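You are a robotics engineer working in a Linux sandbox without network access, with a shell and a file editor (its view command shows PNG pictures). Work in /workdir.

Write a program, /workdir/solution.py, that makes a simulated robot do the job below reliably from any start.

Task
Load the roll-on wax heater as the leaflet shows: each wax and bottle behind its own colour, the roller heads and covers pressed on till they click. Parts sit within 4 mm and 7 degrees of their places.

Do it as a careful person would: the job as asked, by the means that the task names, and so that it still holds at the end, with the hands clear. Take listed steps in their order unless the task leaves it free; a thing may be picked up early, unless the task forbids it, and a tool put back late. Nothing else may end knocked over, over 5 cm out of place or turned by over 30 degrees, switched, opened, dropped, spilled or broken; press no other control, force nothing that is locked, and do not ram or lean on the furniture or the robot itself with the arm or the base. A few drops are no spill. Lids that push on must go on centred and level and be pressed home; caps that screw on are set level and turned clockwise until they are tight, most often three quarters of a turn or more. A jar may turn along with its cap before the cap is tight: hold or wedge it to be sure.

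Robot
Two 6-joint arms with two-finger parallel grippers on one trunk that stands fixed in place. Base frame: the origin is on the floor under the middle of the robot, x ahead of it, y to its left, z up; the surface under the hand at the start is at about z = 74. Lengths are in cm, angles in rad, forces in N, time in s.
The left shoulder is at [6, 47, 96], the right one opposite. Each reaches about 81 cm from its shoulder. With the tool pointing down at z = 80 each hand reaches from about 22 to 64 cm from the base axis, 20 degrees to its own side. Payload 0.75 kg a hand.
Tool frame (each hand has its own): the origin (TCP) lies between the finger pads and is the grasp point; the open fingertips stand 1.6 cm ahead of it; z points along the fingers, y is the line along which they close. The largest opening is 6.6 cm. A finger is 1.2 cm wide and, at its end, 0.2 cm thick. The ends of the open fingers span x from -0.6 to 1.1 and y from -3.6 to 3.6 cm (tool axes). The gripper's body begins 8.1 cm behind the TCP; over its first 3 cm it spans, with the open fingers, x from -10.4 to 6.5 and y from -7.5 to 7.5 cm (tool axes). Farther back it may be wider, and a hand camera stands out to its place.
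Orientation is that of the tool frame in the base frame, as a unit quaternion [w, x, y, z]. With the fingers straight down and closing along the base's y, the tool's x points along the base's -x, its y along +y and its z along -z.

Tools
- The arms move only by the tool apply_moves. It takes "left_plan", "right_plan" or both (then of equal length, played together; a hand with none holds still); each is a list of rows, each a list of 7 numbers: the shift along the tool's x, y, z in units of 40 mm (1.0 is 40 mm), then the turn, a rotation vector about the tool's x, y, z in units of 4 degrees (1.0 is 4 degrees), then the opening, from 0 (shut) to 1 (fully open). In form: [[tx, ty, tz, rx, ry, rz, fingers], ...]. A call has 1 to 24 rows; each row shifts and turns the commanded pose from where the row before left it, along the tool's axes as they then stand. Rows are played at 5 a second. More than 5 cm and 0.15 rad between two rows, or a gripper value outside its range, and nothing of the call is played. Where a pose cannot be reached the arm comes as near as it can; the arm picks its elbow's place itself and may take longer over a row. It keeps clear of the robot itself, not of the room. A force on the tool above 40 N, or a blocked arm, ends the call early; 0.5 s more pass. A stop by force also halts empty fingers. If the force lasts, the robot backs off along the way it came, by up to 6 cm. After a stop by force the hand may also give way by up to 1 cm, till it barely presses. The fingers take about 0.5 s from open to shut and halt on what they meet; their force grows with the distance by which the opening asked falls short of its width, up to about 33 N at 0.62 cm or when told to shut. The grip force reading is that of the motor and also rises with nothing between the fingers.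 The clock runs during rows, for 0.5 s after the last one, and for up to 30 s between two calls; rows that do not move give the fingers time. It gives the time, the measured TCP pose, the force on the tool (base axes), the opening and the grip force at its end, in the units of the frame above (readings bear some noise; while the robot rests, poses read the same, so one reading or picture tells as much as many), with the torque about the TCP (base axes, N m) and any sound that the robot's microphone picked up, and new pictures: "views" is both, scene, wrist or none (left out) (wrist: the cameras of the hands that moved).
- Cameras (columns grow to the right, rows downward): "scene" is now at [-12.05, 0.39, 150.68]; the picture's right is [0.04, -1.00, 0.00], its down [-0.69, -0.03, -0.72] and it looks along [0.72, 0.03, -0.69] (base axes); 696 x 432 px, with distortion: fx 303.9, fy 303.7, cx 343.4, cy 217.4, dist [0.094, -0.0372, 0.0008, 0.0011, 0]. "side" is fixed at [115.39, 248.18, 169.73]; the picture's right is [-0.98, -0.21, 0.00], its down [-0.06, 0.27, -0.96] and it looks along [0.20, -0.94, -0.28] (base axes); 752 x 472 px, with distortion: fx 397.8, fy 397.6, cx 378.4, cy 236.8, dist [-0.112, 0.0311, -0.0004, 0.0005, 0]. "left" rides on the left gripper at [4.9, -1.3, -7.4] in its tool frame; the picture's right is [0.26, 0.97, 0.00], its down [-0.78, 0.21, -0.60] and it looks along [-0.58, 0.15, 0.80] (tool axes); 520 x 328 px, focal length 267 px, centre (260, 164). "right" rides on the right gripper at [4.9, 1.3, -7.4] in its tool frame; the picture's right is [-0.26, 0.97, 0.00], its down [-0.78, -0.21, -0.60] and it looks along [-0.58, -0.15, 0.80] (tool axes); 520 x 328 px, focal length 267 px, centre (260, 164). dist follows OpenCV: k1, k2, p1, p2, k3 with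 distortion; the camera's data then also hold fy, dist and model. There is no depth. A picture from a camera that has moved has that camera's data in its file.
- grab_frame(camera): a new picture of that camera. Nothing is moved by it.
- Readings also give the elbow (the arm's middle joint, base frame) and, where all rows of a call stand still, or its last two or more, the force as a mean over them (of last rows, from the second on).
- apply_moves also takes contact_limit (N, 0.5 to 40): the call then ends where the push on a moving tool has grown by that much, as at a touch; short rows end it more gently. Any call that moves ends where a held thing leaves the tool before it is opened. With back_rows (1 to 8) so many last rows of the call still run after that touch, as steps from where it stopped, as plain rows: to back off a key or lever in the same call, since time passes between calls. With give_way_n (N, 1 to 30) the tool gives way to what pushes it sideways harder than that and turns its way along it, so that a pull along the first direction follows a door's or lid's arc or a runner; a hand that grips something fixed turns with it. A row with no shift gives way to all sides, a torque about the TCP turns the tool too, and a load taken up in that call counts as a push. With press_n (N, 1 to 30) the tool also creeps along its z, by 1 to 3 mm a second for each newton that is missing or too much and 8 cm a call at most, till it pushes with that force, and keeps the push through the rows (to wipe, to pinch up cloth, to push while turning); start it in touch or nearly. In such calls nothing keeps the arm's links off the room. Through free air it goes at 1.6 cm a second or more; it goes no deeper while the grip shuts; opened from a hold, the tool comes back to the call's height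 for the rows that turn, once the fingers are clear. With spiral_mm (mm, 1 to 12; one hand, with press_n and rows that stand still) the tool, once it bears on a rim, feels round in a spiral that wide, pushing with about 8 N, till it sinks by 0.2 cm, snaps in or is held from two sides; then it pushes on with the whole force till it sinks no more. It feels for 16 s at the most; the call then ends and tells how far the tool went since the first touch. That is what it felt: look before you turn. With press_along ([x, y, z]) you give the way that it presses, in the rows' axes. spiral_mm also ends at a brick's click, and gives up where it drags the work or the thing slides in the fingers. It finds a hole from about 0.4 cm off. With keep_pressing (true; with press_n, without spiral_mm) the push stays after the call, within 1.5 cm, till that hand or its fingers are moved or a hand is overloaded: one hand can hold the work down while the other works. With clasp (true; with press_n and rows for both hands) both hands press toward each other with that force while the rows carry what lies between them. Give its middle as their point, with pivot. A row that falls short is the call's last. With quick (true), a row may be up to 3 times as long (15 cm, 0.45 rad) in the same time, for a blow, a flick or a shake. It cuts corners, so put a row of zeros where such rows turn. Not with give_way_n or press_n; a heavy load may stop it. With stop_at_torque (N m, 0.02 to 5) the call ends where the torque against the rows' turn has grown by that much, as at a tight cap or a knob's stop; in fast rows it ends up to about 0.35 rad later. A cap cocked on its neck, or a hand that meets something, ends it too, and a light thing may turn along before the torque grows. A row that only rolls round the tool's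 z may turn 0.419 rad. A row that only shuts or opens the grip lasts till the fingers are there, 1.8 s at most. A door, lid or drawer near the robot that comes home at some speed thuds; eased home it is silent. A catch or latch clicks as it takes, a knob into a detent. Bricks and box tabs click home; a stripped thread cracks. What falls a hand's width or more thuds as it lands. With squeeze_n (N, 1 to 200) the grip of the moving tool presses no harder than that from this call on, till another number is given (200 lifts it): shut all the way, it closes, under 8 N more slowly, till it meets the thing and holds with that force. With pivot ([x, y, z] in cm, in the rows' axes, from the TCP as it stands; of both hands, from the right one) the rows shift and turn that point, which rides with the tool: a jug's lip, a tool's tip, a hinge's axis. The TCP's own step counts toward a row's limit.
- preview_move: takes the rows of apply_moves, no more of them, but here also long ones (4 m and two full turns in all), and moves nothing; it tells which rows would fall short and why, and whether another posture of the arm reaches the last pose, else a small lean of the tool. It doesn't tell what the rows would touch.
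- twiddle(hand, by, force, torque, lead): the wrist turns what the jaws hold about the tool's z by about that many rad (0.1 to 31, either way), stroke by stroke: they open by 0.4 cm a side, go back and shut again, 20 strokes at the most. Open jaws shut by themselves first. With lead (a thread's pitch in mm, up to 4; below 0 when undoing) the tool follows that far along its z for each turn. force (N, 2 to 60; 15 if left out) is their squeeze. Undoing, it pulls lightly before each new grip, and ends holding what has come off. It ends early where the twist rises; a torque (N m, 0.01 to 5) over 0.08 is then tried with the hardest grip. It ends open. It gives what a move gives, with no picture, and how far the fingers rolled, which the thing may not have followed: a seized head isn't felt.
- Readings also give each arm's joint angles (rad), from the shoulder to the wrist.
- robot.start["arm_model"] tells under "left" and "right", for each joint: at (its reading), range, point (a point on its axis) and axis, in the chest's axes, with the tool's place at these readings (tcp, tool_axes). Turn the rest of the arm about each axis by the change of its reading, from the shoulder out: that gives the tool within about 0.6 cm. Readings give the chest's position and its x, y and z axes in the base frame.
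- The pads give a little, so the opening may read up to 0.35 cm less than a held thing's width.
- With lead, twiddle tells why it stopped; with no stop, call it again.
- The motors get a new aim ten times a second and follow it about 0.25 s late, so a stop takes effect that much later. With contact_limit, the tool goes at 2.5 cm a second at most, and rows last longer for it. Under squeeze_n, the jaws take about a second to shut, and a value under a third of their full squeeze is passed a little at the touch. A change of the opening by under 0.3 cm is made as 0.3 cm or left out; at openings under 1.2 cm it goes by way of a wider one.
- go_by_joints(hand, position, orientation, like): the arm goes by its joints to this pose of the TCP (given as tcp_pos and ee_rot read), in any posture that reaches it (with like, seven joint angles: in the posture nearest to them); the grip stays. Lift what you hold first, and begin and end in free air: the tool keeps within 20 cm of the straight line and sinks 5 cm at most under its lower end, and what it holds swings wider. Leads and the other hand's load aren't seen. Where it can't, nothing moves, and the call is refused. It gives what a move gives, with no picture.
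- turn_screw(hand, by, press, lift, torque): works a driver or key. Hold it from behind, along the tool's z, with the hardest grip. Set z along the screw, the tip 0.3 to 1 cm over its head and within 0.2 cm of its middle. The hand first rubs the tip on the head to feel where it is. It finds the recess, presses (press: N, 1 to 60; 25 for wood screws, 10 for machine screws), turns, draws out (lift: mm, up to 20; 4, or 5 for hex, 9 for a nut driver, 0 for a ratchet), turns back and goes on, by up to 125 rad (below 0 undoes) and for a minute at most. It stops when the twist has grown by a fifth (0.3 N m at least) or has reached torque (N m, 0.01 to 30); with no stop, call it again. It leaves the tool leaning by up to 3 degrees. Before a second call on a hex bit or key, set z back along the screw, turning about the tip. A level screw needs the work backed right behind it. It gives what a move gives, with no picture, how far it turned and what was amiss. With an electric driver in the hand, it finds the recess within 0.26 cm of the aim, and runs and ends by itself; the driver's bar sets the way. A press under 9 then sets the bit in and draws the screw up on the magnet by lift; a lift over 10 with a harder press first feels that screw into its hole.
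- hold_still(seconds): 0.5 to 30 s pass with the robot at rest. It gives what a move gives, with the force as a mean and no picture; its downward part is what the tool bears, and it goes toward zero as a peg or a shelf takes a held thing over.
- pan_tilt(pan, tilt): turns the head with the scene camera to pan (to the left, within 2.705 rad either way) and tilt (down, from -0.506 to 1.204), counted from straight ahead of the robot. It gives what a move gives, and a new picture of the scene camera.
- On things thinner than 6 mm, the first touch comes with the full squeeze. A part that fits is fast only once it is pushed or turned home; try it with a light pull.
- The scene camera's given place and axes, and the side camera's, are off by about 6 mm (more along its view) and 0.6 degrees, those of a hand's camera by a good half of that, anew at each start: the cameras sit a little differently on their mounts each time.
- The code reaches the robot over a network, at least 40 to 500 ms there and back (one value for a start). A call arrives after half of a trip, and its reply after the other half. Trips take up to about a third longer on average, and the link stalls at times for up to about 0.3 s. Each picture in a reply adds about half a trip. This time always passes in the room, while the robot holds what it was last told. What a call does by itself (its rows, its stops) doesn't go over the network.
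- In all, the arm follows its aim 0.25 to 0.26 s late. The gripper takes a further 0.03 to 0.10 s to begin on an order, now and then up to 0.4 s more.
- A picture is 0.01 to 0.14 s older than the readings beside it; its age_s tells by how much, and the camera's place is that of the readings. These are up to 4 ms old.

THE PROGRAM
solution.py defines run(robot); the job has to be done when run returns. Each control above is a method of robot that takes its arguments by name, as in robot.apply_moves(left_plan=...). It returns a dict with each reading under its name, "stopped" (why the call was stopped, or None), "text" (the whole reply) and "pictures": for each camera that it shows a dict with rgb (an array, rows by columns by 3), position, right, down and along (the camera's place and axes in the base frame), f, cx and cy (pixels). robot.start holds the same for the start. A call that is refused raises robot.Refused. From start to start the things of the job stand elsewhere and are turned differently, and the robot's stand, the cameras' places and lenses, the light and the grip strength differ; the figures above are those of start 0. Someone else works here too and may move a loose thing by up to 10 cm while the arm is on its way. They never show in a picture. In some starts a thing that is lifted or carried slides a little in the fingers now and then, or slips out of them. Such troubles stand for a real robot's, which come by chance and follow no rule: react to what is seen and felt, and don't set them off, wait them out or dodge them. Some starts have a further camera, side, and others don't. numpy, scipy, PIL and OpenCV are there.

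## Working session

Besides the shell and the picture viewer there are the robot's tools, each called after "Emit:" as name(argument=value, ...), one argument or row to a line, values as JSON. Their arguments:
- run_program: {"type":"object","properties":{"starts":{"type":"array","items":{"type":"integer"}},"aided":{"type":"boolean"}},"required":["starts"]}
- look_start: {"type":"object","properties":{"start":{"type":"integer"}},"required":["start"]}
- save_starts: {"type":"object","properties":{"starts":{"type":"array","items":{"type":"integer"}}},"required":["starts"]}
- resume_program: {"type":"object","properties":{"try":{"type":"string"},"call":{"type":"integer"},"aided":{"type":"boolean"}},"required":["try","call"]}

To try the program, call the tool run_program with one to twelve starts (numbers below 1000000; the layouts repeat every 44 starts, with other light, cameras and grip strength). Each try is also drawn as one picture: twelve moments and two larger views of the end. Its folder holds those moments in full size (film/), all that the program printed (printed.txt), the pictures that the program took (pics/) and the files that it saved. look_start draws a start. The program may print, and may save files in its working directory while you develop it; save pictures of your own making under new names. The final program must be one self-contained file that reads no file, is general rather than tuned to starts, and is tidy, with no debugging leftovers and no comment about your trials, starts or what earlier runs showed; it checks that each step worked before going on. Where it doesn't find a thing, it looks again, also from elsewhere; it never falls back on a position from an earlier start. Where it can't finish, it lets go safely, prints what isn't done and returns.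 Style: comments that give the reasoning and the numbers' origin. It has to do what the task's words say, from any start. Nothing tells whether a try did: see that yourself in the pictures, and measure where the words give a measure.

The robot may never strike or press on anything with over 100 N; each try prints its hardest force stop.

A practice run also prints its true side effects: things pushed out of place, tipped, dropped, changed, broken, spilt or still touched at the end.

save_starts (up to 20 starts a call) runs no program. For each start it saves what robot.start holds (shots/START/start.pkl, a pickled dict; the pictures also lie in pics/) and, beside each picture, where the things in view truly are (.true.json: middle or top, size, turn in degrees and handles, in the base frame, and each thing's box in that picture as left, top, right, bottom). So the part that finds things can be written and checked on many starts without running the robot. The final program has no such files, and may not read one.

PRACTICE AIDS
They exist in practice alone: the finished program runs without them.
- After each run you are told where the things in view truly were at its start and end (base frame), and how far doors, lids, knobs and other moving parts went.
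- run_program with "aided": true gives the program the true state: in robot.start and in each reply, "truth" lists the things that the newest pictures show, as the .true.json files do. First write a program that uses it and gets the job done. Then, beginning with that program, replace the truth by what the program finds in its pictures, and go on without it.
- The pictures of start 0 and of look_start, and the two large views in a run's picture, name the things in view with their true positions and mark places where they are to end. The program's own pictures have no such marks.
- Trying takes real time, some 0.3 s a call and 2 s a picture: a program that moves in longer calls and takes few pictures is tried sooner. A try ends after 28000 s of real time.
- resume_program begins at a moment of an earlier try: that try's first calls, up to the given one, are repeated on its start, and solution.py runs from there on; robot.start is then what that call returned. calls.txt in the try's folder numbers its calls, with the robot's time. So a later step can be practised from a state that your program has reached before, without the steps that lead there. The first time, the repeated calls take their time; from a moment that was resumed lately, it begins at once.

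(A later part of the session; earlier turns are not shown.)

```bash
cd /workdir; python3 - <<'EOF'
import pickle,json,cv2,numpy as np
ims=[]
for s in (1,2,3,5,8,13,21,34):
    r=pickle.load(open(f'shots/{s}/start.pkl','rb')); T=json.load(open(f'shots/{s}/pics/000_scene.true.json'))['things']
    B=np.array([t['box'] for t in T if 'box' in t and any(k in t['name'] for k in ('piece','cart','roller','cover','bottle','dock'))])
    cx,cy=int((B[:,0].min()+B[:,2].max())/2),int((B[:,1].min()+B[:,3].max())/2)
    im=cv2.getRectSubPix(np.ascontiguousarray(r['pictures']['scene']['rgb'][:,:,::-1]),(360,130),(cx,cy))
    ims.append(cv2.resize(im,None,fx=2.5,fy=2.5,interpolation=cv2.INTER_CUBIC))
cv2.imwrite('tmp/a.png',np.vstack([np.hstack(ims[i:i+2]) for i in range(0,8,2)]))
EOF
```

```text
(no output)
```

View /workdir/tmp/a.png

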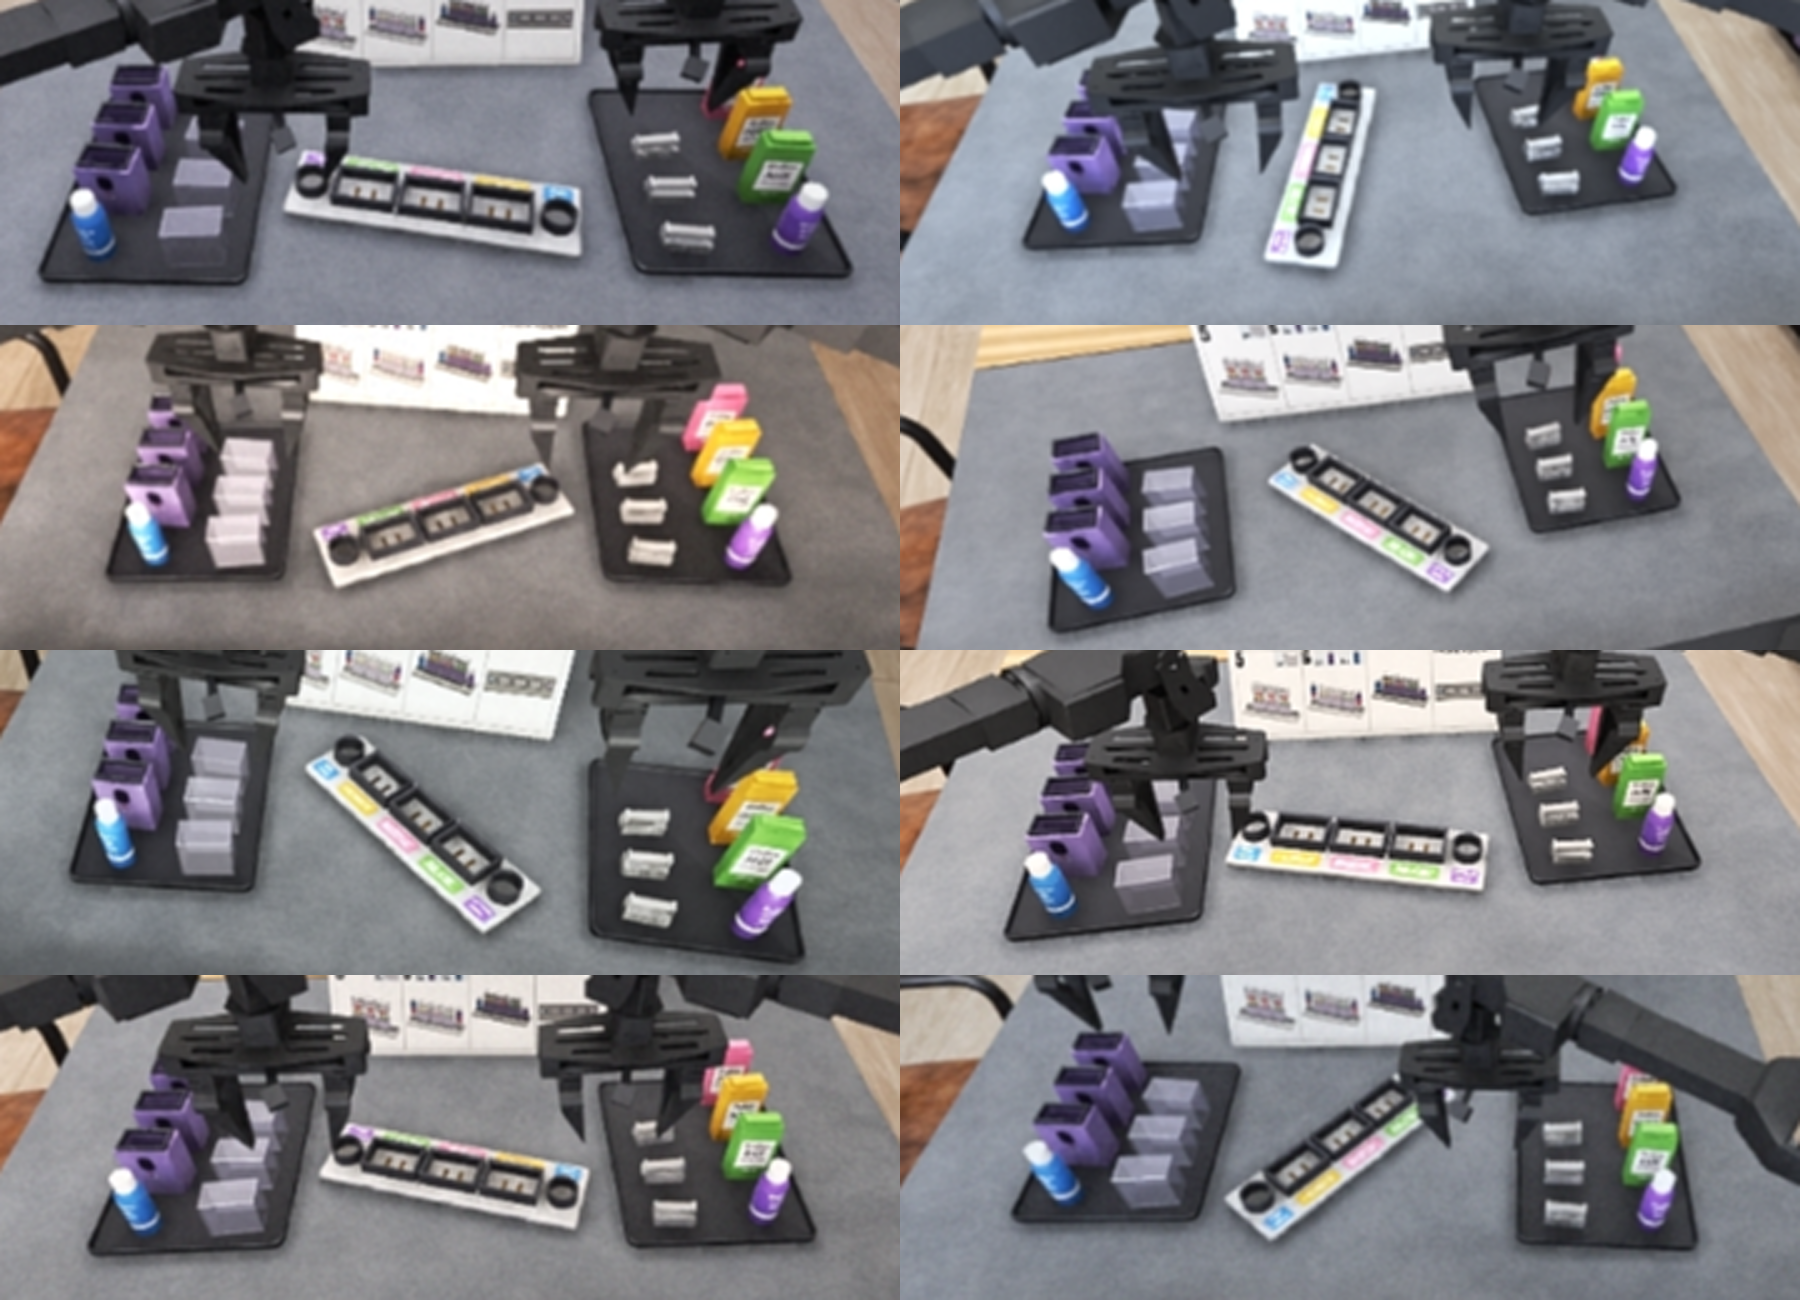

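```bash
cd /workdir; python3 - <<'EOF'
import json,glob,numpy as np
np.set_printoptions(precision=1,suppress=True,linewidth=200)
out=[]
for s in range(40):
    T={}
    for f in glob.glob(f'shots/{s}/pics/*.true.json'):
        for t in json.load(open(f))['things']: T[(t['name'],tuple(t['centre']))]=t
    T=list(T.values()); g=lambda k:[t for t in T if k in t['name']]
    if len(g('tray'))<2 or not g('cover') or not g('roller'): continue
    d=g('dock')[0]; yc=(np.median([t['centre'][1] for t in g('cover')])+np.median([t['centre'][1] for t in g('roller')]))/2
    def dist(p,t):
        a=np.radians(t['yaw']); v=np.array(p)-t['centre'][:2]; l=np.abs([v[0]*np.cos(a)+v[1]*np.sin(a),-v[0]*np.sin(a)+v[1]*np.cos(a)])-np.array(t['size'][:2])/2
        return np.linalg.norm(np.maximum(l,0))
    near=min(t['centre'][0]-14.5*abs(np.sin(np.radians(t['yaw'])))-11.5*abs(np.cos(np.radians(t['yaw']))) for t in g('tray'))
    print(s,d['centre'][:2],d['yaw'],'yc %.1f'%yc,'clear',np.array([dist((41,yc),t)-17.9 for t in g('tray')]),'near %.1f'%near,[t['yaw'] for t in g('tray')])
EOF
```

```text
(no output)
```

```bash
cd /workdir; ls shots/1/pics; python3 - <<'EOF'
import json,glob,numpy as np
np.set_printoptions(precision=1,suppress=True,linewidth=200)
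for s in range(40):
    T={}
    for f in glob.glob(f'shots/{s}/pics/*.true.json'):
        for t in json.load(open(f))['things']: T[(t['name'],tuple(t['centre']))]=t
    T=list(T.values()); g=lambda k:[t for t in T if k in t['name']]
    if not g('cover') or not g('roller'): print(s,'missing'); continue
    d=g('dock')[0]; yc=(np.median([t['centre'][1] for t in g('cover')])+np.median([t['centre'][1] for t in g('roller')]))/2
    def dist(p,t):
        a=np.radians(t['yaw']); v=np.array(p)-t['centre'][:2]; l=np.abs([v[0]*np.cos(a)+v[1]*np.sin(a),-v[0]*np.sin(a)+v[1]*np.cos(a)])-np.array(t['size'][:2])/2
        return np.linalg.norm(np.maximum(l,0))
    print(s,d['centre'][:2],d['yaw'],'yc %.1f'%yc,'clear',np.array([dist((41,yc),t)-17.9 for t in g('tray')]),[(t['centre'][:2],t['yaw']) for t in g('tray')])
EOF
```

```text
000_left.json
000_left.png
000_left.true.json
000_right.json
000_right.png
000_right.true.json
000_scene.json
000_scene.png
000_scene.true.json
000_side.json
000_side.png
000_side.true.json
0 [50.2, -6.1] 23.0 yc -6.3 clear [2.4] [([52.1, 26.4], -86.0)]
1 [49.6, -5.2] 80.0 yc -5.9 clear [3.1] [([54.5, -38.5], -90.0)]
2 [53.3, 3.8] 167.0 yc -1.2 clear [] []
3 [48.7, -1.7] 113.0 yc -1.3 clear [2.6] [([52.4, 31.3], -87.0)]
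4 [55.0, 2.8] 66.0 yc 4.4 clear [3.5] [([54.2, -28.2], -89.0)]
5 [53.7, -0.2] -141.0 yc -0.9 clear [] []
6 [50.3, 3.1] -102.0 yc 3.8 clear [2.9] [([54.5, -28.5], -90.0)]
7 [51.1, 8.6] -165.0 yc 3.6 clear [2.7] [([54.5, -28.5], -90.0)]
8 [53.2, -0.3] -132.0 yc -1.5 clear [1.9] [([52.6, 31.2], -84.0)]
9 [50.2, 3.1] 155.0 yc 3.8 clear [3.2] [([54.5, 36.5], -90.0)]
10 [54.3, 6.7] -164.0 yc 3.9 clear [3.2] [([56.3, 36.7], -89.0)]
11 [56.2, 6.8] -30.0 yc 8.8 clear [3.3] [([59.5, -23.5], -90.0)]
12 [51.3, -7.0] -21.0 yc -5.9 clear [3.] [([54.5, 26.5], -90.0)]
13 [53.7, -0.2] -105.0 yc -1.2 clear [3.6] [([59.5, 31.5], -90.0)]
14 [54.3, 14.2] -99.0 yc 13.8 clear [3.] [([54.5, -18.5], -90.0)]
15 [51.3, 4.1] 46.0 yc 3.8 clear [2.8] [([49.7, 36.7], -86.0)]
16 [53.8, 3.7] -62.0 yc 4.0 clear [2.7] [([50.5, 36.5], -88.0)]
17 [53.4, 1.9] -148.0 yc -1.4 clear [3.9] [([57.9, -33.8], -87.0)]
18 [54.0, 0.9] 143.0 yc 3.9 clear [3.5] [([59.5, 36.5], -90.0)]
19 [50.2, -5.4] 128.0 yc -5.8 clear [3.3] [([54.5, -38.5], -90.0)]
20 [51.5, -7.5] 160.0 yc -5.6 clear [2.5] [([52.1, 26.5], -89.0)]
21 [50.5, 4.4] 74.0 yc 4.1 clear [3.] [([52.8, -28.1], -89.0)]
22 [50.1, 3.7] 130.0 yc 4.2 clear [3.] [([54.5, 36.5], -90.0)]
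23 [49.2, 3.7] 27.0 yc -1.2 clear [3.2] [([54.5, 31.5], -90.0)]
24 [50.5, -6.4] -93.0 yc -5.7 clear [4.2] [([52.6, 27.0], -95.0)]
25 [54.7, 3.6] 164.0 yc -1.0 clear [] []
26 [52.3, 14.0] -71.0 yc 13.5 clear [2.5] [([54.6, -18.4], -90.0)]
27 [53.7, 2.2] -54.0 yc 3.8 clear [3.] [([54.5, -28.5], -90.0)]
28 [53.2, -3.7] 139.0 yc -6.1 clear [3.] [([54.5, -38.5], -90.0)]
29 [49.1, 3.4] 142.0 yc 3.8 clear [3.4] [([54.5, 36.5], -90.0)]
30 [53.3, 0.8] -140.0 yc -0.5 clear [0.7] [([54.6, -32.7], -99.0)]
31 [56.0, 3.8] -85.0 yc 3.9 clear [4.1] [([59.8, 36.6], -92.0)]
32 [50.4, 10.6] -163.0 yc 13.8 clear [2.2] [([54.3, 46.6], -85.0)]
33 [54.6, 4.5] -90.0 yc 3.1 clear [4.8] [([60.1, 36.8], -90.0)]
34 [51.9, 17.1] -42.0 yc 14.1 clear [2.3] [([49.5, -18.1], -93.0)]
35 [48.8, 0.5] 161.0 yc 3.8 clear [3.2] [([54.5, 36.5], -90.0)]
36 [54.1, -0.2] 126.0 yc -0.3 clear [3.] [([52.8, 31.7], -92.0)]
37 [50.8, 2.5] -136.0 yc -1.0 clear [2.9] [([51.1, 31.7], -88.0)]
38 [56.0, 9.9] -107.0 yc 9.0 clear [3.5] [([57.2, 41.8], -90.0)]
39 [49.9, 4.6] 104.0 yc 3.8 clear [3.2] [([54.5, 36.5], -90.0)]
```

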